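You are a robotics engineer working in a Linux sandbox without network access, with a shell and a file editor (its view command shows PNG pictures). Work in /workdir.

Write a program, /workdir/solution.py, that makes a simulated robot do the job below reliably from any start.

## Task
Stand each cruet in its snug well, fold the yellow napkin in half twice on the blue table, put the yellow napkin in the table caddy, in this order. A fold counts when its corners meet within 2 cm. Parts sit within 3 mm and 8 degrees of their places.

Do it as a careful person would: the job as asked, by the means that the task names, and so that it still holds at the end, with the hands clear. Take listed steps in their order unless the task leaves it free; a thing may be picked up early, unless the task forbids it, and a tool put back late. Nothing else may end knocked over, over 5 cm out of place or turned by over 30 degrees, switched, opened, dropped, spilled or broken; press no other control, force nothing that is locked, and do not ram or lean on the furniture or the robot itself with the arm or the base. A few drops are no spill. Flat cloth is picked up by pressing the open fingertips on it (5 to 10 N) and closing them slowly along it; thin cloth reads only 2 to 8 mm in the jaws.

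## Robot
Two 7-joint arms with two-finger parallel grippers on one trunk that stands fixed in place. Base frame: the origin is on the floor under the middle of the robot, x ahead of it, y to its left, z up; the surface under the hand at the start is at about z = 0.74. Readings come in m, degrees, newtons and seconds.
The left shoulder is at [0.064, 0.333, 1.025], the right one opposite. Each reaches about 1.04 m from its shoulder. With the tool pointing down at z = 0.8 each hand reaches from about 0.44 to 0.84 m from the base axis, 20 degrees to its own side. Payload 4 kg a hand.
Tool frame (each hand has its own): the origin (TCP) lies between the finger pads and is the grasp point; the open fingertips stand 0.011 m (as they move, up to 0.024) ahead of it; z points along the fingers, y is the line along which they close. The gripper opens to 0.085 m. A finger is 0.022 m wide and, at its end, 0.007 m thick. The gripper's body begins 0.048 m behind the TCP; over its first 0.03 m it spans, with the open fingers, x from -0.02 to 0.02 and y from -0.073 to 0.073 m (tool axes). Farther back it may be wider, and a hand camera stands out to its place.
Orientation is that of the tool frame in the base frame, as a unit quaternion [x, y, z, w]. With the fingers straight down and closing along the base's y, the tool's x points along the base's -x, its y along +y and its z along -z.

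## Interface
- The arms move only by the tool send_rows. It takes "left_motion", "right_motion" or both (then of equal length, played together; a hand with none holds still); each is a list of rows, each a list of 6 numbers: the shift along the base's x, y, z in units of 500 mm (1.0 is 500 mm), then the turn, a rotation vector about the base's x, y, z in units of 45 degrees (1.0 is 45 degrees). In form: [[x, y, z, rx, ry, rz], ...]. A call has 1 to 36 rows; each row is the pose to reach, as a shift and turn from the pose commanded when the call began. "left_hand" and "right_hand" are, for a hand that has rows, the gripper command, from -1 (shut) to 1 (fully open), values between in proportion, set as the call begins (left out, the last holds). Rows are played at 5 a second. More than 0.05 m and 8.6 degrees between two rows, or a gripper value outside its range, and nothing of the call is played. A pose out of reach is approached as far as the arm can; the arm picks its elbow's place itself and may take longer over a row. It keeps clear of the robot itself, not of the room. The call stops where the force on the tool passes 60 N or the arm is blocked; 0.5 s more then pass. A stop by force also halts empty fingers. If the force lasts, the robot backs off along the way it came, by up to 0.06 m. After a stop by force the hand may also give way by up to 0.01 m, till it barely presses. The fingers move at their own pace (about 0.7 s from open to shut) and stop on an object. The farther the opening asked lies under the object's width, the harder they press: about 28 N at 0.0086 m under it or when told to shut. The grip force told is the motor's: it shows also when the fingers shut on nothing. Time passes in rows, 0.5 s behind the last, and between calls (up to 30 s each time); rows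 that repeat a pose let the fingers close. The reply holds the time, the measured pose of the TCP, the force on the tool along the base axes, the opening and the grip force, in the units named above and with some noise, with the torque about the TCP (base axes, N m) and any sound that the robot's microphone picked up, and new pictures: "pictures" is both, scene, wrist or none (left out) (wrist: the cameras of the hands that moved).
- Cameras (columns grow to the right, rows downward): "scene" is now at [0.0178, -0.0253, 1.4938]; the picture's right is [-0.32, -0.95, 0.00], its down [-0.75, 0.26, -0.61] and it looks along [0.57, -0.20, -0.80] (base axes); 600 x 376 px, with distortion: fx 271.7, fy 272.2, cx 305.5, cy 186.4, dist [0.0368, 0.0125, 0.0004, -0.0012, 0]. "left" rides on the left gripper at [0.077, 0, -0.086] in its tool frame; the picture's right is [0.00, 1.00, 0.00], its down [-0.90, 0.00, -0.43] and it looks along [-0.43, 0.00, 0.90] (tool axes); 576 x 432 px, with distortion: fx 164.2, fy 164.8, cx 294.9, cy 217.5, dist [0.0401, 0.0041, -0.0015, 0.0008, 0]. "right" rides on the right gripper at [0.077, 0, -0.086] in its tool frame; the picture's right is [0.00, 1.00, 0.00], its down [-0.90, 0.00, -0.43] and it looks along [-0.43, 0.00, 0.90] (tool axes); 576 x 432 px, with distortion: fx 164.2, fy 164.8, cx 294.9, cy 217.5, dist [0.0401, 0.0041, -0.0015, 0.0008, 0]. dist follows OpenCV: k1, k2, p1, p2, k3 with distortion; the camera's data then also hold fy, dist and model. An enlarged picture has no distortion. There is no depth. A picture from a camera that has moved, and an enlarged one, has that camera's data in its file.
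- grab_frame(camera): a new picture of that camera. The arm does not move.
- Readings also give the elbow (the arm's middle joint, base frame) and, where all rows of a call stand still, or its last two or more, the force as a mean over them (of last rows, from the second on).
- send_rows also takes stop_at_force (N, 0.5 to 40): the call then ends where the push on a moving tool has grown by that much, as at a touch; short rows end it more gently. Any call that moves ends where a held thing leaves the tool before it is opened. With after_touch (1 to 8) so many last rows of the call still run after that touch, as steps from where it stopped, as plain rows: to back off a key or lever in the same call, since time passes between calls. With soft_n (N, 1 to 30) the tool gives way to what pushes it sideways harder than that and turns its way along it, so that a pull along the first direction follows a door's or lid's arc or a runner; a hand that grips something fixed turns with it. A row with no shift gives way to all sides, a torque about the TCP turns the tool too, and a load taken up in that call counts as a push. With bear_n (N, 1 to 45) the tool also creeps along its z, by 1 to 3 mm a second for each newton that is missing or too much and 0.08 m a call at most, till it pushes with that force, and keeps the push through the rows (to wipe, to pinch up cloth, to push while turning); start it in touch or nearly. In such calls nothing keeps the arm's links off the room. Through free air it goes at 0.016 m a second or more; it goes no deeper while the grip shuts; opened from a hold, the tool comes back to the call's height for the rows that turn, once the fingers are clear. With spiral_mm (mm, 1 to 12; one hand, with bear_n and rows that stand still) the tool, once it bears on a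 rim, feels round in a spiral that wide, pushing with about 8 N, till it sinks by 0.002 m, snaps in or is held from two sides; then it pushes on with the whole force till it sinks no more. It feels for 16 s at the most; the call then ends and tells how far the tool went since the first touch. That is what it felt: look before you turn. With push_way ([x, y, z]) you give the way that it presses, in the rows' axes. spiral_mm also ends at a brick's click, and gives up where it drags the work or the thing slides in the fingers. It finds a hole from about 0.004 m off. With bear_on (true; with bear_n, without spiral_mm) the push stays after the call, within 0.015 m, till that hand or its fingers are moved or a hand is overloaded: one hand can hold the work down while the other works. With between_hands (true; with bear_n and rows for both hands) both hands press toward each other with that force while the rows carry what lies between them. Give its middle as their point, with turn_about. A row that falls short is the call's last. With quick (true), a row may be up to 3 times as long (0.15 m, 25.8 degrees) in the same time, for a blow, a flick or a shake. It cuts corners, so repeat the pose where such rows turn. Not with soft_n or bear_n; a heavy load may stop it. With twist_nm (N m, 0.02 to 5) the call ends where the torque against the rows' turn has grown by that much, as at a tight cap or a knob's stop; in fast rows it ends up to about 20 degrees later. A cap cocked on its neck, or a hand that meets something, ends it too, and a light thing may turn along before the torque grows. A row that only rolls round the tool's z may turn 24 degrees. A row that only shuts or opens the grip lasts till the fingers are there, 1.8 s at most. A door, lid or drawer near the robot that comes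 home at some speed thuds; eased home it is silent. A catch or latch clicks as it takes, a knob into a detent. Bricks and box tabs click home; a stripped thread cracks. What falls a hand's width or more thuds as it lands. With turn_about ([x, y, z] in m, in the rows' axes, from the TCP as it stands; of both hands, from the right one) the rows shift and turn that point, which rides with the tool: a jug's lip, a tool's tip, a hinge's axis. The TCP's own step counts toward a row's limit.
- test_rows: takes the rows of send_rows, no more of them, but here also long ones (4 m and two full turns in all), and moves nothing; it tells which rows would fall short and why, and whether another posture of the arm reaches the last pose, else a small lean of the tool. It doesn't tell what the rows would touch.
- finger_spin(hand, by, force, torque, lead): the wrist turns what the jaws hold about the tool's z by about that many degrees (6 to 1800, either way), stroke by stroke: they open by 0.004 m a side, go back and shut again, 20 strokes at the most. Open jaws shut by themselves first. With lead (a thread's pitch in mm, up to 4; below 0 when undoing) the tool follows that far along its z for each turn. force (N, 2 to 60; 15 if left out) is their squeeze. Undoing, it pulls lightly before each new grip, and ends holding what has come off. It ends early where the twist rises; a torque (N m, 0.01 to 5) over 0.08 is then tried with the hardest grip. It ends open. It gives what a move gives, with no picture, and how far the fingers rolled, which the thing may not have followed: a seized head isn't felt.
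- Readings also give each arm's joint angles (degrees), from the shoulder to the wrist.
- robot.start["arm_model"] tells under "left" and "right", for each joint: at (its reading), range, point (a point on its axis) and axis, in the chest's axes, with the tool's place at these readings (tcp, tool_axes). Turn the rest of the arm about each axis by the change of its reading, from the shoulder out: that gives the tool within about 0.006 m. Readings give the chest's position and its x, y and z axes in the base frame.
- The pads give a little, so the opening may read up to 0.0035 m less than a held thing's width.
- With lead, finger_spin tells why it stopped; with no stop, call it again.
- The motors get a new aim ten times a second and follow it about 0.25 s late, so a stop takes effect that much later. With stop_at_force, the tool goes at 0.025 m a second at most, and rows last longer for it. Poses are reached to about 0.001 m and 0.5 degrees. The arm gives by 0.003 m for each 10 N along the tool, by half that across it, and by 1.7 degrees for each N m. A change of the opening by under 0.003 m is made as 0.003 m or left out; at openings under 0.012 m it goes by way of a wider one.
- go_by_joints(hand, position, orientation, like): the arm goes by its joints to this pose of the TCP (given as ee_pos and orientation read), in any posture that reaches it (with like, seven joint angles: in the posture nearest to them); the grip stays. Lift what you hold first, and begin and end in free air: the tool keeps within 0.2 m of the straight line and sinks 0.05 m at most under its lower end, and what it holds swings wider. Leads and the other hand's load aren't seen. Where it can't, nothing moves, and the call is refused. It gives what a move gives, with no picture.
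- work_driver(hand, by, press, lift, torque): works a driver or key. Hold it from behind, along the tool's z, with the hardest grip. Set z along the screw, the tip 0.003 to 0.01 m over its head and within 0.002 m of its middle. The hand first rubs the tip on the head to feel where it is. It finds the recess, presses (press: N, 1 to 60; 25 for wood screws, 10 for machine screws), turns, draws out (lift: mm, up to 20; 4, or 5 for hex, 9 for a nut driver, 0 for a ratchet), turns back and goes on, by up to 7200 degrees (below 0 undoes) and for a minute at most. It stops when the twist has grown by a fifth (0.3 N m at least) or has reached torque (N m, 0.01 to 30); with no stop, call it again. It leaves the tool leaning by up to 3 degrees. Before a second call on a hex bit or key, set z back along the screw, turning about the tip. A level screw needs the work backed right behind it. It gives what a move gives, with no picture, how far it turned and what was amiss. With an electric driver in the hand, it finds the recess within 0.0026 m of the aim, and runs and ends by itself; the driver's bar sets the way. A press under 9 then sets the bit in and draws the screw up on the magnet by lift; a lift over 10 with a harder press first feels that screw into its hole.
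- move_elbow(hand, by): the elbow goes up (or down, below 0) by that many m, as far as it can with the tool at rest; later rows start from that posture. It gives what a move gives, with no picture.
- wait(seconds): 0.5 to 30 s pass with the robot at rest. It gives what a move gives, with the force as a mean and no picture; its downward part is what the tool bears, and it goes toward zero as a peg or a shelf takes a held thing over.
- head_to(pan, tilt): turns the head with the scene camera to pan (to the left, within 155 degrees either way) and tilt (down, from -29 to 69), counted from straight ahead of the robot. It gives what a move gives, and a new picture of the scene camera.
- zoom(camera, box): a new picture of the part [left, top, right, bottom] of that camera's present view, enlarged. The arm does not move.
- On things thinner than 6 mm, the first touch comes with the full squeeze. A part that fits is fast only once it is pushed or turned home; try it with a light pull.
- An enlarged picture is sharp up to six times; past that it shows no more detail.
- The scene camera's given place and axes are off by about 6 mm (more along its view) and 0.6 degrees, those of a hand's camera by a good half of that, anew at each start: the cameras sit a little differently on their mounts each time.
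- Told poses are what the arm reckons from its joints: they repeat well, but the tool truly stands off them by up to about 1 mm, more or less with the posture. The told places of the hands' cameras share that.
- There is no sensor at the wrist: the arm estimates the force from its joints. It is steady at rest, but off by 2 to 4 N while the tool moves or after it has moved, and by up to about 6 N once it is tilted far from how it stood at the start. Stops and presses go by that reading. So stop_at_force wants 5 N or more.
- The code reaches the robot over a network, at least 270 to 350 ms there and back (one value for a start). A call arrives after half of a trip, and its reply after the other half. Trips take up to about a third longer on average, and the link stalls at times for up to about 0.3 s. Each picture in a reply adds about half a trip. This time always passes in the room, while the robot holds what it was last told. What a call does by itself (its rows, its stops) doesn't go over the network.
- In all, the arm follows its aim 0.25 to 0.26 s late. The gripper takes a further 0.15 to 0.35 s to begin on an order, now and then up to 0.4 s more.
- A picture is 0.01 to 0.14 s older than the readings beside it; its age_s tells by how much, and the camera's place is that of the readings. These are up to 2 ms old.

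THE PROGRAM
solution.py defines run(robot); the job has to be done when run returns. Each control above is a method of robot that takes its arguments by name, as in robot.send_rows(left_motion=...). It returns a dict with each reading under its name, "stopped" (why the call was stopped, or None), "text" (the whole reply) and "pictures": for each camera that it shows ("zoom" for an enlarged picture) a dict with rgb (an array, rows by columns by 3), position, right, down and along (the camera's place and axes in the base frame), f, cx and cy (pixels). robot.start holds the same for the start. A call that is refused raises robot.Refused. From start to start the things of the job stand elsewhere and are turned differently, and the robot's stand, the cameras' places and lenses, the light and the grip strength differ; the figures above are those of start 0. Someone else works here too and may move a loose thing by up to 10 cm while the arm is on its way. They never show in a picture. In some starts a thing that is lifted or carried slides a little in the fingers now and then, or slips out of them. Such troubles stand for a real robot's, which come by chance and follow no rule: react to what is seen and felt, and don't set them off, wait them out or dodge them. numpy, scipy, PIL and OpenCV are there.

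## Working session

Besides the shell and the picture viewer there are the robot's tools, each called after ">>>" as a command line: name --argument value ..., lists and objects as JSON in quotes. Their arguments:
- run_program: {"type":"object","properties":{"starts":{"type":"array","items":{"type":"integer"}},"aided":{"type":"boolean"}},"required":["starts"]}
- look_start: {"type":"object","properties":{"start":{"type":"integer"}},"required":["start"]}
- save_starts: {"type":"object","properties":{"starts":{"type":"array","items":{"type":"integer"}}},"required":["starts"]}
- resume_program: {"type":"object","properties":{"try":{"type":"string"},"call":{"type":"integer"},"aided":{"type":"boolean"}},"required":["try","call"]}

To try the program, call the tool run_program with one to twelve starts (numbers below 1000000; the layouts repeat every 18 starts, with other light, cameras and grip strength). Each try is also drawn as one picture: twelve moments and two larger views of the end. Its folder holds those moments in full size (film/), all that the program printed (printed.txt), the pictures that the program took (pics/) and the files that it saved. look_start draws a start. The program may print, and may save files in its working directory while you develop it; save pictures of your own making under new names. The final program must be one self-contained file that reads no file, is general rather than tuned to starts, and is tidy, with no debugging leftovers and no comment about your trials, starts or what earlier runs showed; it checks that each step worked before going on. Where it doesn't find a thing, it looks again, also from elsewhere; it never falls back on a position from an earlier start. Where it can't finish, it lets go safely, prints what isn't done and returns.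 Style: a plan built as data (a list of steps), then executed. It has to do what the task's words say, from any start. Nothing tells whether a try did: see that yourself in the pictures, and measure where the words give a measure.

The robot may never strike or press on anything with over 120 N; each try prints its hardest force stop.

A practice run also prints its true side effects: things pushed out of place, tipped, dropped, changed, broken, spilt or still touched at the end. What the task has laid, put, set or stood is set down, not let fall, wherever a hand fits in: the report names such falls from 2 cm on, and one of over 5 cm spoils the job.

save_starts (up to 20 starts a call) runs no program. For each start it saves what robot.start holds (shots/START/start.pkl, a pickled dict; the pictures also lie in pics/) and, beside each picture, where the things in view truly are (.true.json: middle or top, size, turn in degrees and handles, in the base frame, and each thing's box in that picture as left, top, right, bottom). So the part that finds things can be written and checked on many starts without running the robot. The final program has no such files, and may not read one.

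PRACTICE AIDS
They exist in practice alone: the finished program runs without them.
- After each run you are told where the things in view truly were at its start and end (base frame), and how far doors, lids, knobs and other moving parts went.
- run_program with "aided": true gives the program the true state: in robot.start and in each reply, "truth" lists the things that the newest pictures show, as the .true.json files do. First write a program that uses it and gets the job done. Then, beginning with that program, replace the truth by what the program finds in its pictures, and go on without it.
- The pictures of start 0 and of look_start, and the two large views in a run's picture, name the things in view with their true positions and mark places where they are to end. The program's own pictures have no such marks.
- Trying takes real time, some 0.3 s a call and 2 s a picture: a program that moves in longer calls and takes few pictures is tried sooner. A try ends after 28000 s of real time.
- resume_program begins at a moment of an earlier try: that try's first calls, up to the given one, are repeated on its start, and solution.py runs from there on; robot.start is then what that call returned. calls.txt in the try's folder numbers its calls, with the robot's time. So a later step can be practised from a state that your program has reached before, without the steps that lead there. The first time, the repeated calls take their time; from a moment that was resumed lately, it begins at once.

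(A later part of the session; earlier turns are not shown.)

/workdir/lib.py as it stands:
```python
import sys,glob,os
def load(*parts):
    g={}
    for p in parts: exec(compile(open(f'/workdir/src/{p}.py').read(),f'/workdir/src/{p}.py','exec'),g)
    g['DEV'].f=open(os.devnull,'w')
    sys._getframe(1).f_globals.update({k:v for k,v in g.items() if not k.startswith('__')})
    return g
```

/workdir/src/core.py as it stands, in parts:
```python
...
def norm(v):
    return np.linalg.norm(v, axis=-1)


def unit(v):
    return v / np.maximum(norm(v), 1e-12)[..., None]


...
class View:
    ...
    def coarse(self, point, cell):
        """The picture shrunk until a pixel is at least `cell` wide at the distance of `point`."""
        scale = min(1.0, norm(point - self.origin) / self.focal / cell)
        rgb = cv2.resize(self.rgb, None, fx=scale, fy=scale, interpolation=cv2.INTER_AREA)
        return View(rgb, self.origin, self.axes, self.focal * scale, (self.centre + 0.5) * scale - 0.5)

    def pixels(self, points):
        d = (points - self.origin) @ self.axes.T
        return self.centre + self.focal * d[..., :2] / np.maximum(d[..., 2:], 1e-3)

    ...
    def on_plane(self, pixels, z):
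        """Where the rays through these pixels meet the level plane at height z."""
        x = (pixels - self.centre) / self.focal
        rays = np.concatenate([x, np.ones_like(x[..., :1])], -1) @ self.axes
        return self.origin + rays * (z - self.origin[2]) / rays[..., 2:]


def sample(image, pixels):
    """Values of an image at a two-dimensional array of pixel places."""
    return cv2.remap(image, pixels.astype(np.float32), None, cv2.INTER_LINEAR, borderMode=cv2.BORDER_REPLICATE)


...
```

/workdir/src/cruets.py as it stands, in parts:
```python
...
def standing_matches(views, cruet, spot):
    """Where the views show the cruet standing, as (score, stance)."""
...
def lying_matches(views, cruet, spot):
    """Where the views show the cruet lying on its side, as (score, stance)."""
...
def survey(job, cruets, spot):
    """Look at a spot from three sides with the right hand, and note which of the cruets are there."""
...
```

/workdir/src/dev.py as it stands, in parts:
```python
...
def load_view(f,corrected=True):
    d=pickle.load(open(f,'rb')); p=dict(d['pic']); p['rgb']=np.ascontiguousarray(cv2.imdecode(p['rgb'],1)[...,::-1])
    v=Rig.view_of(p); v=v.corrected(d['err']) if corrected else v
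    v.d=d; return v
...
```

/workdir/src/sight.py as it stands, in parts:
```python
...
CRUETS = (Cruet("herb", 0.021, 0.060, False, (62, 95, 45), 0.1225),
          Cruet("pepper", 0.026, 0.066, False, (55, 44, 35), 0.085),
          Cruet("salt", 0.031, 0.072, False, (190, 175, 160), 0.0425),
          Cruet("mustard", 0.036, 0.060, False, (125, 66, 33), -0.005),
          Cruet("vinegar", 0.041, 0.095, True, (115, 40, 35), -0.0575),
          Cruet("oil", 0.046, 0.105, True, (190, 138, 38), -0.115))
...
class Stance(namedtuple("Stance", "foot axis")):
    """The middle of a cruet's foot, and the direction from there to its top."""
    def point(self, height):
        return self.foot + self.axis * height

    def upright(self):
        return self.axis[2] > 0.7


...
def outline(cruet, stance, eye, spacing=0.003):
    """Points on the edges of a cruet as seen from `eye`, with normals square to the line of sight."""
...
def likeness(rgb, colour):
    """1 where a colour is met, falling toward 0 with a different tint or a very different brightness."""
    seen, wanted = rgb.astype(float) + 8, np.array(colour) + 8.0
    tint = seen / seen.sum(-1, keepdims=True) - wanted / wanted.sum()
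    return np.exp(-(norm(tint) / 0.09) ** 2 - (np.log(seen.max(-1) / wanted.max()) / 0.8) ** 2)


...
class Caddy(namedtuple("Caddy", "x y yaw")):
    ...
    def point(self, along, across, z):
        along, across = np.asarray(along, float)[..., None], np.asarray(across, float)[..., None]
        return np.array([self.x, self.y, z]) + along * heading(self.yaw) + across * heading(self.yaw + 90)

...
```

View /workdir/my/a.png

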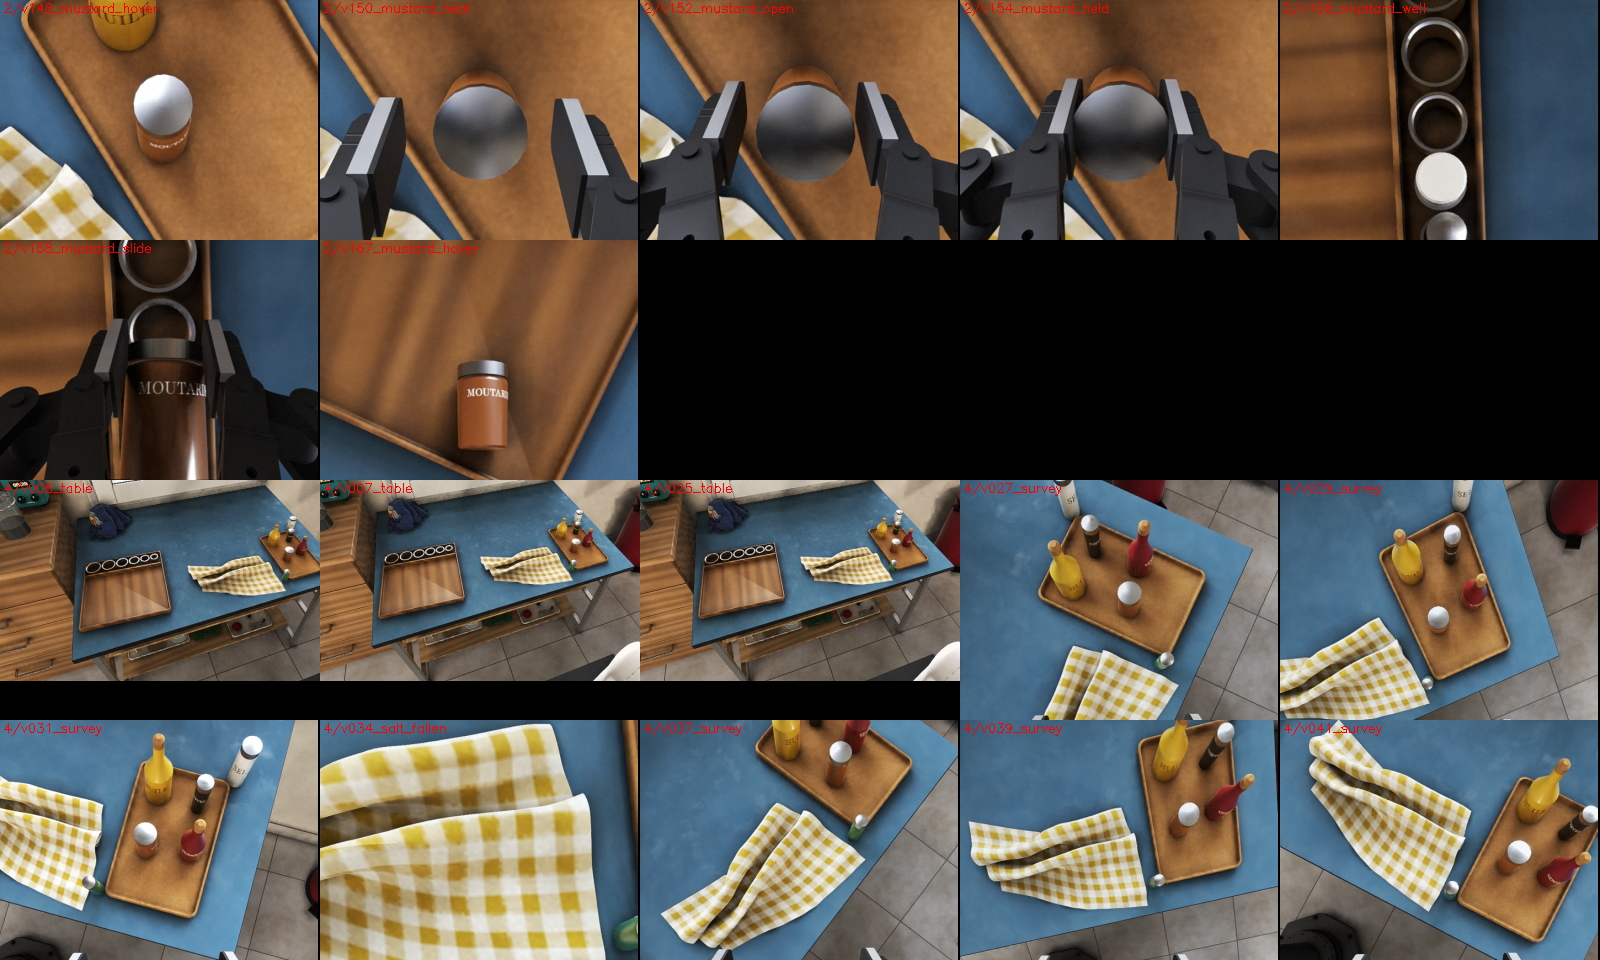

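```bash
cd /workdir; cat > t_disc.py <<'E'
from lib import *
import time,pickle
load('core','dev','sight','seen','cruets')
def side_colours(view,cruet,stance,heights):
    to_eye=view.origin-stance.foot
    ahead=unit(to_eye-(to_eye@stance.axis)*stance.axis+1e-9)
    around=Rotation.from_rotvec(np.radians(np.linspace(-50,50,7))[:,None]*stance.axis).apply(ahead)
    return sample(view.rgb,view.pixels(stance.foot+around*cruet.diameter/2+np.array(heights)[:,None,None]*stance.axis))
def body(views,c,st):
    top=c.height-(0.056 if c.necked else 0.017); lo=0.004 if c.necked else 0.016
    return np.mean([np.percentile(likeness(side_colours(v.coarse(st.foot,0.0009),c,st,np.linspace(lo,top,8)),c.colour),25) for v in views])
def capness(views,c,st):
    h=c.height; out=[]
    for v in views:
        t=np.sqrt(side_colours(v.coarse(st.foot,0.0007),c,st,h-np.array([0.007,0.009,0.017,0.019]))+8.0)
        out.append(np.median(norm(t[:2].mean(0)-t[2:].mean(0))))
    return np.mean(out)
flip=lambda c,st: Stance(st.point(c.height),-st.axis)
if __name__=='__main__':
  for d in sorted(glob.glob(f'runs/{sys.argv[1]}')):
    fs=sorted(glob.glob(d+'/v*survey.pkl'))
    for k in range(0,min(len(fs),3*int(sys.argv[2])),3):
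        views=[load_view(f) for f in fs[k:k+3]]; T={t['name'].split()[0]:t for v in views for t in v.d['truth'] if 'cruet' in t['name']}
        spot=views[1].on_plane(np.array(views[1].rgb.shape[1::-1])/2,0.77)
        for c in CRUETS:
            t=T.get(c.name); lying=t and 45<t['tilt']<135
            if k and not lying and c.name not in('salt','oil'): continue
            ms=list(standing_matches(views,c,spot))+(list(lying_matches(views,c,spot)) if lying or (c.name in('salt','oil') and k<4) else [])
            for sc,st in ms:
                e=norm(st.point(c.height/2)-t['centre']) if t else 9
                print(d[5:],k,c.name,'up' if st.upright() else 'lie','TRUE' if e<0.006 else 'near' if e<0.03 else 'false',round(sc,2),'body',round(body(views,c,st),2),'cap',round(capness(views,c,st),1),round(capness(views,c,flip(c,st)),1),t and t['tilt'],flush=True)
E
(timeout 560 python t_disc.py "033_start[012]" 6 > my/d1.txt 2>&1 &  timeout 560 python t_disc.py "033_start[345]" 5 > my/d2.txt 2>&1; wait); cat my/d1.txt my/d2.txt > my/d.txt; grep -c . my/d.txt; python - <<'E'
import collections
G=collections.defaultdict(list)
for l in open('/workdir/my/d.txt'):
    p=l.split()
    if len(p)<11: print(l[:200]); continue
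    G[(p[2],p[3],p[4])].append((float(p[5]),float(p[7]),float(p[9]),float(p[10])))
for k in sorted(G):
    v=G[k]
    v=sorted(v,key=lambda x:x[1]) if k[2]=='TRUE' else sorted(v,key=lambda x:-x[1])
    print(k,len(v),' '.join(f"{a}/{b}/{c}:{d}" for a,b,c,d in v[:8]))
E
```

```text
210
('herb', 'lie', 'TRUE') 1 0.78/0.22/4.4:0.6
('herb', 'lie', 'false') 2 0.75/0.01/2.1:1.2 0.74/0.01/0.3:2.8
('herb', 'up', 'TRUE') 6 0.71/0.03/1.7:1.4 0.81/0.1/4.9:1.0 0.95/0.12/1.4:1.2 0.7/0.15/1.8:0.7 0.67/0.17/1.7:1.2 0.86/0.23/2.5:0.7
('herb', 'up', 'false') 4 0.61/0.02/0.8:3.6 0.61/0.01/1.7:0.7 0.6/0.01/0.4:0.5 0.68/0.01/0.7:0.6
('mustard', 'lie', 'TRUE') 3 0.92/0.06/2.9:0.3 0.92/0.06/2.9:0.3 0.79/0.09/0.2:5.2
('mustard', 'lie', 'near') 7 0.8/0.52/0.5:2.1 0.88/0.51/2.5:0.4 0.81/0.5/0.4:2.2 0.82/0.5/2.1:0.4 0.85/0.49/2.1:0.3 0.8/0.28/5.0:6.3 0.8/0.28/4.7:6.3
('mustard', 'up', 'TRUE') 6 0.99/0.37/4.6:0.6 0.96/0.43/2.9:0.7 1.06/0.47/2.7:0.8 1.07/0.6/2.2:0.8 1.07/0.73/1.6:0.7 1.16/0.87/1.5:0.8
('mustard', 'up', 'false') 5 0.6/0.34/1.7:1.4 0.64/0.0/0.5:1.3 0.87/0.0/0.6:4.1 0.83/0.0/0.4:1.0 0.65/0.0/0.3:1.5
('oil', 'lie', 'TRUE') 1 0.92/0.0/3.2:0.2
('oil', 'lie', 'near') 1 0.7/0.0/2.6:0.7
('oil', 'up', 'TRUE') 21 1.02/0.01/1.6:1.4 1.04/0.16/1.5:1.8 0.93/0.17/1.2:1.1 0.75/0.21/2.5:1.7 0.93/0.27/0.5:0.9 0.78/0.35/2.3:1.4 0.91/0.35/2.0:1.4 0.89/0.39/1.8:1.3
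('oil', 'up', 'false') 1 0.6/0.01/1.5:1.9
('pepper', 'lie', 'TRUE') 1 0.76/0.04/0.4:1.5
('pepper', 'lie', 'false') 1 0.74/0.02/1.0:0.8
('pepper', 'lie', 'near') 2 0.76/0.16/4.2:4.8 0.74/0.14/7.2:1.9
('pepper', 'up', 'TRUE') 6 0.89/0.02/3.7:0.9 0.83/0.18/4.4:0.6 0.92/0.28/3.9:0.6 0.9/0.36/3.2:0.5 1.11/0.44/4.6:0.6 0.86/0.45/3.7:0.4
('pepper', 'up', 'false') 7 0.69/0.17/3.5:0.6 0.68/0.14/2.9:1.3 0.6/0.14/4.8:0.7 0.69/0.09/3.7:1.5 0.74/0.04/2.5:2.5 0.68/0.03/2.4:1.0 0.6/0.01/1.6:0.9
('salt', 'lie', 'TRUE') 2 1.13/0.81/0.2:4.9 1.13/0.81/0.2:4.7
('salt', 'lie', 'false') 62 0.75/0.74/2.5:1.9 0.83/0.72/2.7:0.9 0.74/0.69/1.7:1.8 0.71/0.67/1.1:2.3 0.86/0.63/2.1:2.1 0.74/0.61/3.6:3.7 0.73/0.61/1.3:3.1 0.74/0.6/2.0:2.1
('salt', 'lie', 'near') 4 1.08/0.81/0.6:5.2 1.08/0.81/0.6:5.1 1.08/0.81/0.6:5.2 0.72/0.54/1.8:3.1
('salt', 'up', 'TRUE') 13 1.08/0.53/3.2:1.2 1.01/0.53/3.2:1.0 1.21/0.68/8.1:3.2 1.18/0.69/6.3:0.5 0.96/0.74/9.1:4.7 1.17/0.76/6.2:2.9 1.21/0.83/5.8:1.4 1.25/0.86/8.6:1.7
('salt', 'up', 'false') 47 0.65/0.79/2.1:0.7 0.75/0.78/0.8:0.9 0.8/0.76/0.5:0.9 0.82/0.75/1.1:0.5 0.67/0.72/2.6:1.1 0.63/0.71/1.4:1.7 0.63/0.66/1.2:1.4 0.61/0.64/0.5:0.3
('vinegar', 'up', 'TRUE') 6 0.78/0.0/3.2:1.4 0.98/0.24/1.4:1.4 0.99/0.26/2.6:0.9 0.95/0.28/1.0:0.6 0.87/0.34/1.3:0.8 1.03/0.54/1.7:0.8
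('vinegar', 'up', 'false') 1 0.61/0.04/2.3:1.1
```

```bash
cd /workdir; cat > t_cache.py <<'E'
from t_disc import *
out=[]
for d in sorted(sum([glob.glob(f'runs/{g}') for g in sys.argv[1].split(',')],[])):
    fs=sorted(glob.glob(d+'/v*survey.pkl')); done=set()
    for k in range(0,min(len(fs),3*int(sys.argv[2])),3):
        views=[load_view(f) for f in fs[k:k+3]]; T={t['name'].split()[0]:t for v in views for t in v.d['truth'] if 'cruet' in t['name']}
        spot=views[1].on_plane(np.array(views[1].rgb.shape[1::-1])/2,0.77)
        for c in CRUETS:
            t=T.get(c.name); lying=t and 45<t['tilt']<135
            if k and not lying and c.name not in('salt','oil'): continue
            if lying and (c.name,tuple(t['centre'])) in done: continue
            if lying: done.add((c.name,tuple(t['centre'])))
            ms=list(standing_matches(views,c,spot))+(list(lying_matches(views,c,spot)) if lying or (c.name in('salt','oil') and k<4) else [])
            for sc,st in ms:
                e=norm(st.point(c.height/2)-t['centre']) if t else 9
                out.append(dict(fs=fs[k:k+3],c=CRUETS.index(c),sc=sc,st=tuple(st),e=e,t=t))
pickle.dump(out,open(sys.argv[3],'wb'))
E
(timeout 570 python t_cache.py "033_start[012],029_start7" 9 my/c1.pkl 2>&1 | head -5 &  timeout 570 python t_cache.py "033_start[345],014_start31" 5 my/c2.pkl 2>&1 | head -5; wait)
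cat > t_ev.py <<'E'
from t_disc import *
import collections,functools
lv=functools.lru_cache(None)(load_view)
def even(views,c,st):
    top=c.height-(0.056 if c.necked else 0.017); out=[]
    for v in views:
        s=side_colours(v.coarse(st.foot,0.0009),c,st,np.linspace(0.005,top,12))+8.0
        out.append(np.median((s[...,2]/s.sum(-1)).std(0)))
    return np.mean(out)*100
M=[m for f in glob.glob('my/c?.pkl') for m in pickle.load(open(f,'rb'))]
G=collections.defaultdict(list); tiles=[]
for m in M:
    c=CRUETS[m['c']]; st=Stance(*m['st']); views=[lv(f) for f in m['fs']]
    lab='TRUE' if m['e']<0.006 else 'near' if m['e']<0.03 else 'false'
    G[(c.name,'up' if st.upright() else 'lie',lab)].append((round(m['sc'],2),round(even(views,c,st),1),round(capness(views,c,st),1),round(capness(views,c,flip(c,st)),1)))
    if not st.upright() and lab!='false' or lab=='false' and G[(c.name,'up' if st.upright() else 'lie',lab)][-1][1]<1.5 and m['sc']>0.66:
        v=views[1]; im=v.rgb[...,::-1].copy(); px=v.pixels(outline(c,st,v.origin,0.002)[0])
        for x,y in px: cv2.circle(im,(int(x),int(y)),0,(0,0,255),-1)
        t=cv2.resize(cv2.getRectSubPix(im,(110,110),tuple(map(float,px.mean(0)))),(200,200)); cv2.putText(t,f"{c.name} {lab} {m['sc']:.2f}",(2,12),0,0.45,(0,255,0),1); tiles.append(t)
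for k in sorted(G):
    v=G[k]; v=sorted(v,key=lambda x:-x[1]) if k[2]=='TRUE' else sorted(v,key=lambda x:x[1])
    print(k,len(v),' '.join(f"{a}/{b}/{c:.1f}:{d:.1f}" for a,b,c,d in v[:8]))
tiles=tiles[:48]
while len(tiles)%8: tiles.append(tiles[0]*0)
cv2.imwrite('my/a.png',np.vstack([np.hstack(tiles[i:i+8]) for i in range(0,len(tiles),8)]))
E
python t_ev.py 2>&1 | sed -E 's/(\.[0-9]{2})[0-9]+/\1/g' | head -30
```

```text
('herb', 'lie', 'TRUE') 1 0.78/0.7/4.4:0.6
('herb', 'up', 'TRUE') 8 0.67/2.6/1.7:1.2 0.95/2.4/1.4:1.2 0.88/2.3/1.4:1.3 0.61/2.0/1.7:1.1 0.71/1.7/1.7:1.4 0.86/1.3/2.5:0.7 0.7/1.1/1.8:0.7 0.81/0.7/4.9:1.0
('herb', 'up', 'false') 3 0.61/0.9/1.7:0.7 0.61/1.1/0.8:3.6 0.68/1.3/0.7:0.6
('mustard', 'lie', 'TRUE') 3 0.79/3.9/0.2:5.2 0.92/3.1/2.9:0.3 0.92/3.0/2.9:0.3
('mustard', 'lie', 'near') 7 0.88/0.7/2.5:0.4 0.85/0.7/2.1:0.3 0.82/0.8/2.1:0.4 0.8/1.7/4.7:6.3 0.8/1.8/5.0:6.3 0.81/2.5/0.4:2.2 0.8/3.4/0.5:2.1
('mustard', 'up', 'TRUE') 8 0.96/2.3/2.9:0.7 1.07/2.0/2.2:0.8 1.07/1.5/1.6:0.7 1.06/1.0/2.7:0.8 1.1/0.9/1.6:0.8 0.98/0.9/3.6:1.0 0.99/0.9/4.6:0.6 1.16/0.7/1.5:0.8
('mustard', 'up', 'false') 6 0.7/0.9/0.4:1.0 0.65/1.0/0.3:1.5 0.64/1.0/0.5:1.3 0.87/1.3/0.6:4.1 0.6/1.6/1.7:1.4 0.83/1.7/0.4:1.0
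('oil', 'lie', 'TRUE') 3 0.92/0.9/3.2:0.2 1.22/0.3/2.4:0.1 1.22/0.3/2.4:0.1
('oil', 'lie', 'near') 2 0.7/1.9/2.6:0.7 0.77/3.2/2.1:1.4
('oil', 'up', 'TRUE') 30 0.93/3.6/1.2:1.1 1.02/2.6/1.6:1.4 0.75/2.4/2.5:1.7 0.78/2.1/2.3:1.4 1.04/1.8/1.5:1.8 0.97/1.6/1.5:1.4 0.89/1.5/1.8:1.3 0.87/1.4/1.5:1.5
('oil', 'up', 'false') 1 0.6/1.3/1.5:1.9
('pepper', 'lie', 'TRUE') 1 0.76/0.4/0.4:1.5
('pepper', 'lie', 'false') 1 0.74/3.2/1.0:0.8
('pepper', 'lie', 'near') 2 0.76/1.4/4.2:4.8 0.74/2.1/7.2:1.9
('pepper', 'up', 'TRUE') 8 0.89/2.8/3.7:0.9 1.11/1.9/4.6:0.6 0.92/1.6/3.9:0.6 0.9/1.6/3.2:0.5 0.88/1.5/4.0:0.4 0.83/1.5/4.4:0.6 0.86/1.4/3.7:0.4 0.89/1.0/5.0:0.6
('pepper', 'up', 'false') 9 0.74/0.3/2.5:2.5 0.69/1.0/3.7:1.5 0.6/1.0/4.8:0.7 0.68/1.1/2.9:1.3 0.68/1.2/2.4:1.0 0.64/1.2/2.6:1.2 0.69/1.2/3.5:0.6 0.68/2.0/1.5:1.3
('salt', 'lie', 'TRUE') 2 1.13/0.3/0.2:4.7 1.13/0.2/0.2:4.9
('salt', 'lie', 'false') 77 0.71/2.5/1.1:2.3 0.76/2.6/2.3:1.6 0.75/2.7/2.5:1.9 0.86/2.8/1.6:2.7 0.83/2.8/2.7:0.9 0.79/2.8/2.3:3.9 0.81/2.9/1.5:3.1 0.76/2.9/1.3:2.2
('salt', 'lie', 'near') 4 1.08/1.8/0.6:5.2 1.08/1.9/0.6:5.1 1.08/1.9/0.6:5.2 0.72/4.1/1.8:3.1
('salt', 'up', 'TRUE') 20 0.96/2.4/9.1:4.7 0.85/2.2/5.9:3.6 1.0/1.9/10.0:3.0 0.88/1.8/5.9:2.1 0.86/1.7/6.1:2.1 1.01/1.4/3.2:1.0 1.21/1.3/5.8:1.4 1.25/1.3/8.6:1.7
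('salt', 'up', 'false') 73 0.78/1.0/0.6:0.6 0.67/1.1/6.9:0.7 0.68/1.1/6.7:0.7 0.67/1.3/2.8:0.5 0.63/1.3/5.5:0.9 0.66/1.3/0.2:0.2 0.63/1.4/0.6:0.2 0.66/1.5/0.4:0.3
('vinegar', 'lie', 'TRUE') 5 0.92/1.7/1.9:0.8 0.86/1.0/2.4:0.6 1.21/0.9/1.6:0.5 0.98/0.8/1.2:0.6 1.09/0.5/1.6:0.3
('vinegar', 'lie', 'near') 3 0.73/0.9/1.8:1.7 0.87/1.4/2.0:2.6 0.82/1.8/2.3:1.0
('vinegar', 'up', 'TRUE') 8 1.03/2.4/1.7:0.8 0.95/2.3/1.7:0.9 0.78/2.0/3.2:1.4 0.99/1.9/2.6:0.9 0.97/1.7/1.1:0.6 0.87/1.5/1.3:0.8 0.98/1.5/1.4:1.4 0.95/0.9/1.0:0.6
('vinegar', 'up', 'false') 1 0.61/1.2/2.3:1.1
```

View /workdir/my/a.png

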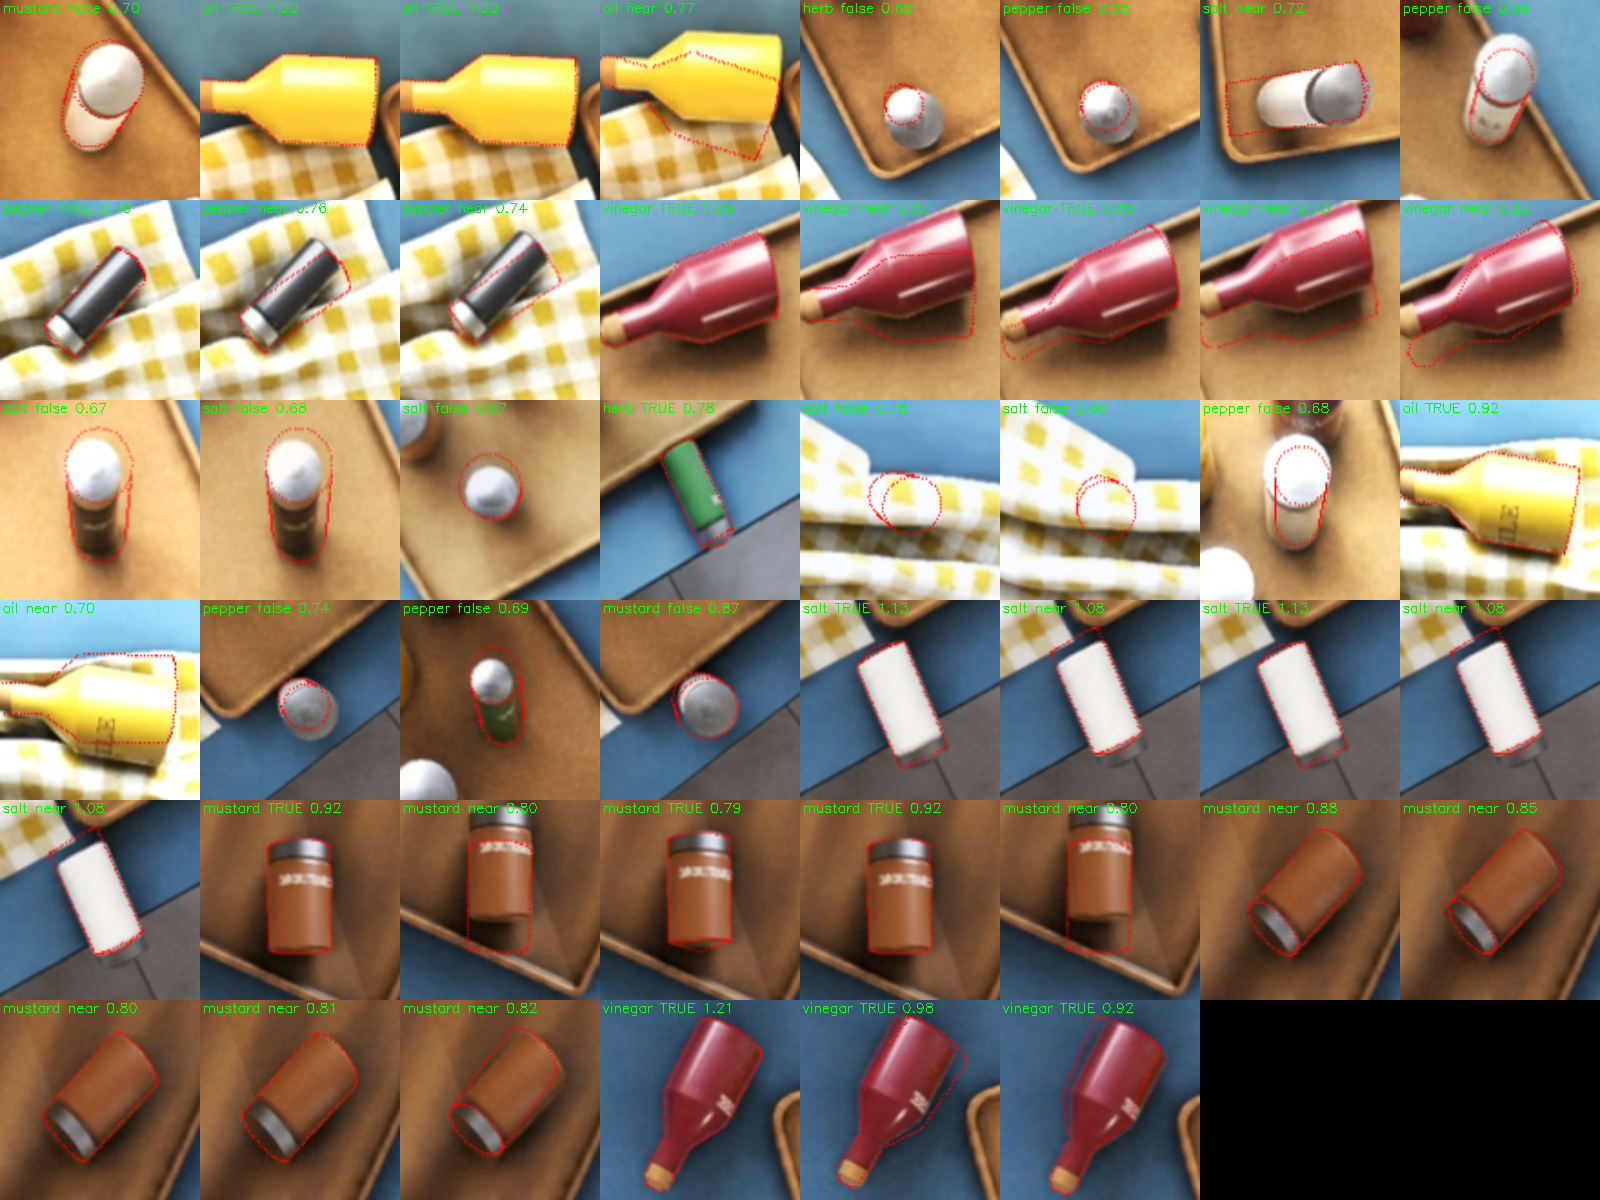

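```bash
cd /workdir; wc -l src/*.py; cat src/core.py | head -420
```

```text
    89 src/cl.py
    22 src/cl2.py
    90 src/cl3.py
    40 src/cl4.py
   448 src/cloth.py
   262 src/cloth_v1.py
   428 src/cloth_v2.py
   311 src/core.py
   531 src/cruets.py
   390 src/cruets_v1.py
    68 src/dev.py
    60 src/main.py
    10 src/main0.py
   158 src/seen.py
   307 src/sight.py
   123 src/x1.py
    23 src/x10.py
    14 src/x11.py
    41 src/x12.py
     5 src/x13.py
    12 src/x14.py
    51 src/x2.py
    29 src/x3.py
    13 src/x4.py
    39 src/x5.py
    48 src/x6.py
     6 src/x7.py
    20 src/x8.py
    37 src/x9.py
  3675 total
"""Stand six cruets in their wells, fold the napkin in half twice and lay it in the caddy.

Lengths are in metres and angles in degrees, in the robot's base frame. A pose is a pair of a
position and a rotation. The plan is a list of steps, built in `build_plan` and worked off in `run`.
"""
from collections import namedtuple
from itertools import product

import cv2
import numpy as np
from scipy import ndimage
from scipy.optimize import least_squares
from scipy.spatial.transform import Rotation

TABLE_Z = 0.74
UP = np.array([0.0, 0.0, 1.0])
HANDS = ("left", "right")
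FULL_GAP = 0.085
WRIST_TO_TCP = 0.3095
WRIST_REACH = 0.70
HAND_CAMERA = np.array([0.077, 0.0, -0.086])
FREE_Z = 0.93


class Failure(Exception):
    """A step did not work; the message tells what was seen or felt."""


# ---------------------------------------------------------------- geometry

def heading(angle):
    """Level unit vector (or vectors) at `angle` from the base's x axis."""
    a = np.radians(angle)
    return np.stack([np.cos(a), np.sin(a), np.zeros_like(a)], -1)


def angle_of(v):
    return float(np.degrees(np.arctan2(v[1], v[0])))


def wrap(angle):
    return (angle + 180.0) % 360.0 - 180.0


def norm(v):
    return np.linalg.norm(v, axis=-1)


def unit(v):
    return v / np.maximum(norm(v), 1e-12)[..., None]


def at_height(p, z):
    return np.array([p[0], p[1], z], float)


def tool(yaw, tilt, roll=180.0):
    """Fingers down, leaning by `tilt` toward `yaw`; with roll 180 the camera leads."""
    return Rotation.from_euler("ZYZ", [yaw, 180.0 - tilt, roll], degrees=True)


def yaw_of(turn):
    return angle_of(turn.apply([1, 0, 0]))


def tilt_of(axis):
    """The tool's tilt at which a direction, given in tool axes, points straight up."""
    return angle_of((-axis[2], axis[0]))


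def raised(pose, z):
    """The pose, lifted to height z if it is lower."""
    return at_height(pose[0], max(z, pose[0][2])), pose[1]


def viewpoint(target, distance, yaw, tilt, roll=180.0):
    """The pose in which a hand's camera sees `target` well clear of the fingers."""
    turn = tool(yaw, tilt, roll)
    return target - turn.apply(HAND_CAMERA + UP * distance), turn


def tip_reach(gap):
    """How far the fingertips stand ahead of the TCP at this opening."""
    return 0.024 - 0.013 * (gap / FULL_GAP) ** 2


# ---------------------------------------------------------------- pictures

class View:
    """An enlarged, distortion-free picture with its pinhole camera."""

    def __init__(self, rgb, origin, axes, focal, centre):
        self.rgb, self.origin, self.axes, self.focal, self.centre = rgb, origin, axes, focal, centre

    def corrected(self, error):
        """The same picture with the camera shifted by error[:3] and turned by error[3:]."""
        axes = Rotation.from_rotvec(error[3:]).as_matrix() @ self.axes
        return View(self.rgb, self.origin + error[:3] @ self.axes, axes, self.focal, self.centre)

    def within(self, pose):
        """The same picture with its camera given in the frame of a pose."""
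        back = pose[1].inv()
        return View(self.rgb, back.apply(self.origin - pose[0]), back.apply(self.axes), self.focal, self.centre)

    def coarse(self, point, cell):
        """The picture shrunk until a pixel is at least `cell` wide at the distance of `point`."""
        scale = min(1.0, norm(point - self.origin) / self.focal / cell)
        rgb = cv2.resize(self.rgb, None, fx=scale, fy=scale, interpolation=cv2.INTER_AREA)
        return View(rgb, self.origin, self.axes, self.focal * scale, (self.centre + 0.5) * scale - 0.5)

    def pixels(self, points):
        d = (points - self.origin) @ self.axes.T
        return self.centre + self.focal * d[..., :2] / np.maximum(d[..., 2:], 1e-3)

    def inside(self, pixels, margin=2):
        size = np.array(self.rgb.shape[1::-1])
        return np.all((pixels >= margin) & (pixels < size - margin), -1)

    def on_plane(self, pixels, z):
        """Where the rays through these pixels meet the level plane at height z."""
        x = (pixels - self.centre) / self.focal
        rays = np.concatenate([x, np.ones_like(x[..., :1])], -1) @ self.axes
        return self.origin + rays * (z - self.origin[2]) / rays[..., 2:]


def sample(image, pixels):
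    """Values of an image at a two-dimensional array of pixel places."""
    return cv2.remap(image, pixels.astype(np.float32), None, cv2.INTER_LINEAR, borderMode=cv2.BORDER_REPLICATE)


# ---------------------------------------------------------------- the robot

class Arm:
    """Kinematics of one arm, from the robot's own model of it."""

    def __init__(self, start, hand):
        model, chest = start["arm_model"][hand], np.array(start["chest position"])
        self.side = 1 if hand == "left" else -1
        self.home = np.radians(model["at"])
        self.limits = np.array(model["range"])
        self.points = np.array(model["point"]) + chest
        self.axes = unit(np.array(model["axis"]))
        self.tcp = np.array(model["tcp"]) + chest
        self.frame = Rotation.from_matrix(np.array(model["tool_axes"]).T).as_matrix()
        self.shoulder = self.points[1]

    def bearing(self, point):
        return angle_of(point - self.shoulder)

    def stretch(self, pose):
        """Distance of the wrist from the shoulder at this pose."""
        return norm(pose[0] - pose[1].apply(UP * WRIST_TO_TCP) - self.shoulder)

    def forward(self, joints):
        turn, shift, points, axes = np.eye(3), np.zeros(3), [], []
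        for point, axis, change in zip(self.points, self.axes, joints - self.home):
            points.append(turn @ point + shift)
            axes.append(turn @ axis)
            step = cv2.Rodrigues(axes[-1] * change)[0]
            turn, shift = step @ turn, step @ (shift - points[-1]) + points[-1]
        return turn @ self.tcp + shift, turn @ self.frame, np.array(points), np.array(axes)

    def swivel(self, points):
        """How far the elbow leans outward from straight above the shoulder-wrist line."""
        line = unit(points[5] - points[1])
        aside = unit(np.cross(UP, line))
        elbow = points[3] - points[1]
        return self.side * np.arctan2(elbow @ aside, elbow @ np.cross(line, aside))

    def solve(self, pose, swivel=20.0):
        """Joint angles for a pose with the elbow up, or None if there are none within the limits."""
        goal, frame, lean = pose[0], pose[1].as_matrix(), np.radians(swivel)
        toward = np.radians(self.bearing(goal - frame[:, 2] * WRIST_TO_TCP))
        joints = np.array([-self.side * toward - lean, 0.8, -lean, 1.3, lean, 0.9, 0.0])
        _, now, _, axes = self.forward(joints)
        d = now.T @ frame
        joints[6] = np.arctan2(d[1, 0] - d[0, 1], d[0, 0] + d[1, 1]) * np.sign(axes[6] @ now[:, 2])
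        for _ in range(30):
            tcp, now, points, axes = self.forward(joints)
            turn = cv2.Rodrigues(frame @ now.T)[0].ravel()
            miss = np.r_[goal - tcp, 0.3 * turn, 0.1 * (lean - self.swivel(points))]
            if np.abs(miss).max() < 5e-4:
                angles = wrap(np.degrees(joints))
                free = (angles > self.limits[:, 0] + 4) & (angles < self.limits[:, 1] - 4)
                return angles if free.all() else None
            slopes = np.vstack([np.cross(axes, tcp - points).T, 0.3 * axes.T, np.zeros(7)])
            for i in range(4):
                moved = points.copy()
                moved[i + 1:] += 1e-4 * np.cross(axes[i], points[i + 1:] - points[i])
                slopes[6, i] = 1e3 * (self.swivel(moved) - self.swivel(points))
            step = np.linalg.solve(slopes.T @ slopes + 1e-5 * np.eye(7), slopes.T @ miss)
            joints = joints + step * min(1.0, 0.4 / np.abs(step).max())
        return None


class Rig:
    """The robot with its latest readings: moves in base coordinates, and calibrated views."""

    def __init__(self, robot):
        self.robot, self.state = robot, robot.start
        self.arms = {hand: Arm(robot.start, hand) for hand in HANDS}
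        self.lenses = {name: self.view_of(picture) for name, picture in robot.start["pictures"].items()}
        self.start_poses = {hand: self.pose(hand) for hand in HANDS}
        self.camera_errors = {name: np.zeros(6) for name in self.lenses}

    @staticmethod
    def view_of(picture):
        axes = np.array([picture["right"], picture["down"], picture["along"]], float)
        return View(picture["rgb"], np.array(picture["position"], float), axes, picture["f"],
                    np.array([picture["cx"], picture["cy"]]))

    def call(self, name, **arguments):
        reply = getattr(self.robot, name)(**arguments)
        if "left_ee_pos" in reply:
            self.state = reply
        DEV.called(self, name, arguments, reply)  #dbg
        return reply

    def pose(self, hand):
        return np.array(self.state[hand + "_ee_pos"]), Rotation.from_quat(self.state[hand + "_orientation"])

    def gap(self, hand):
        return self.state[hand + "_finger_gap"]

    def follow(self, paths, step=0.04, grip=None, hold=1, **options):
        """Lead the hands together through their poses; returns why the robot stopped, if it did."""
        rows = {hand: [self.pose(hand)] for hand in paths}
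        for goals in zip(*paths.values()):
            legs = [(rows[hand][-1], p - rows[hand][-1][0], (r * rows[hand][-1][1].inv()).as_rotvec())
                    for hand, (p, r) in zip(paths, goals)]
            count = int(max(max(norm(shift) / step, np.degrees(norm(turn)) / 7) for _, shift, turn in legs)) + 1
            for hand, ((p, r), shift, turn) in zip(paths, legs):
                rows[hand] += [(p + shift * k / count, Rotation.from_rotvec(turn * k / count) * r)
                               for k in range(1, count + 1)]
        rows = {hand: poses[1:] + poses[-1:] * hold for hand, poses in rows.items()}
        for first in range(0, len(next(iter(rows.values()))), 36):
            if first and not all(self.arrived(hand, poses[first - 1], 0.01) for hand, poses in rows.items()):
                return "a hand fell short"
            arguments = dict(options)
            for hand, poses in rows.items():
                p0, r0 = self.pose(hand)
                arguments[hand + "_motion"] = [
                    np.r_[(p - p0) / 0.5, (r * r0.inv()).as_rotvec(degrees=True) / 45].tolist()
                    for p, r in poses[first:first + 36]]
                if grip is not None:
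                    arguments[hand + "_hand"] = float(np.clip(2 * grip / FULL_GAP - 1, -1, 1))
            stopped = self.call("send_rows", **arguments)["stopped"]
            if stopped:
                return stopped
        return None

    def move(self, hand, *poses, **options):
        return self.follow({hand: poses}, **options)

    def shift(self, hand, by, **options):
        p, r = self.pose(hand)
        return self.move(hand, (p + by, r), **options)

    def grip(self, hand, gap):
        return self.shift(hand, np.zeros(3), grip=gap, hold=0)

    def arrived(self, hand, pose, within=0.005):
        p, r = self.pose(hand)
        return norm(p - pose[0]) < within and np.degrees((r * pose[1].inv()).magnitude()) < 4

    def swing(self, hand, pose):
        """Rise into free air, go by the joints into the posture with the elbow up, and come down."""
        if self.pose(hand)[0][2] < FREE_Z - 0.02:
            self.move(hand, raised(self.pose(hand), FREE_Z), hold=0)
        above = raised(pose, FREE_Z)
        for swivel in (20, 0, 40, -20):
            joints = self.arms[hand].solve(above, swivel)
            if joints is None:
                continue
            try:
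                self.call("go_by_joints", hand=hand, position=above[0].tolist(),
                          orientation=above[1].as_quat().tolist(), like=joints.tolist())
                break
            except self.robot.Refused:
                DEV.log("refused swing", swivel)  #dbg
                continue
        if not self.arrived(hand, pose):
            self.move(hand, above, pose)
        return self.arrived(hand, pose, 0.02)

    def turn_head(self, point):
        sight = point - self.lenses["scene"].origin
        tilt = float(np.degrees(np.arctan2(-sight[2], norm(sight[:2]))))
        reply = self.call("head_to", pan=angle_of(sight), tilt=min(tilt, 68.0))
        self.lenses["scene"] = self.view_of(reply["pictures"]["scene"])

    def camera(self, name):
        """The whole view of a camera from where it is now, without a picture."""
        lens = self.lenses[name]
        if name not in HANDS:
            return lens
        (p0, r0), (p, r) = self.start_poses[name], self.pose(name)
        turn = r * r0.inv()
        return View(lens.rgb, p + turn.apply(lens.origin - p0), turn.apply(lens.axes), lens.focal, lens.centre)

    def look(self, name, point, radius):
        """An enlarged picture of what lies within `radius` of a point."""
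        whole = self.camera(name)
        size = np.array(whole.rgb.shape[1::-1])
        corners = whole.pixels(point + radius * np.vstack([heading(np.arange(0, 360, 45)), UP * 0.5]))
        low, high = corners.min(0), corners.max(0)
        half = size / 2 * np.clip(((high - low) / size).max(), 1 / 6, 1)
        middle = np.clip((low + high) / 2, half, size - half)
        box = np.r_[middle - half, middle + half].round().astype(int).tolist()
        picture = self.call("zoom", camera=name, box=box)["pictures"]["zoom"]
        return self.view_of(picture).corrected(self.camera_errors[name])
```

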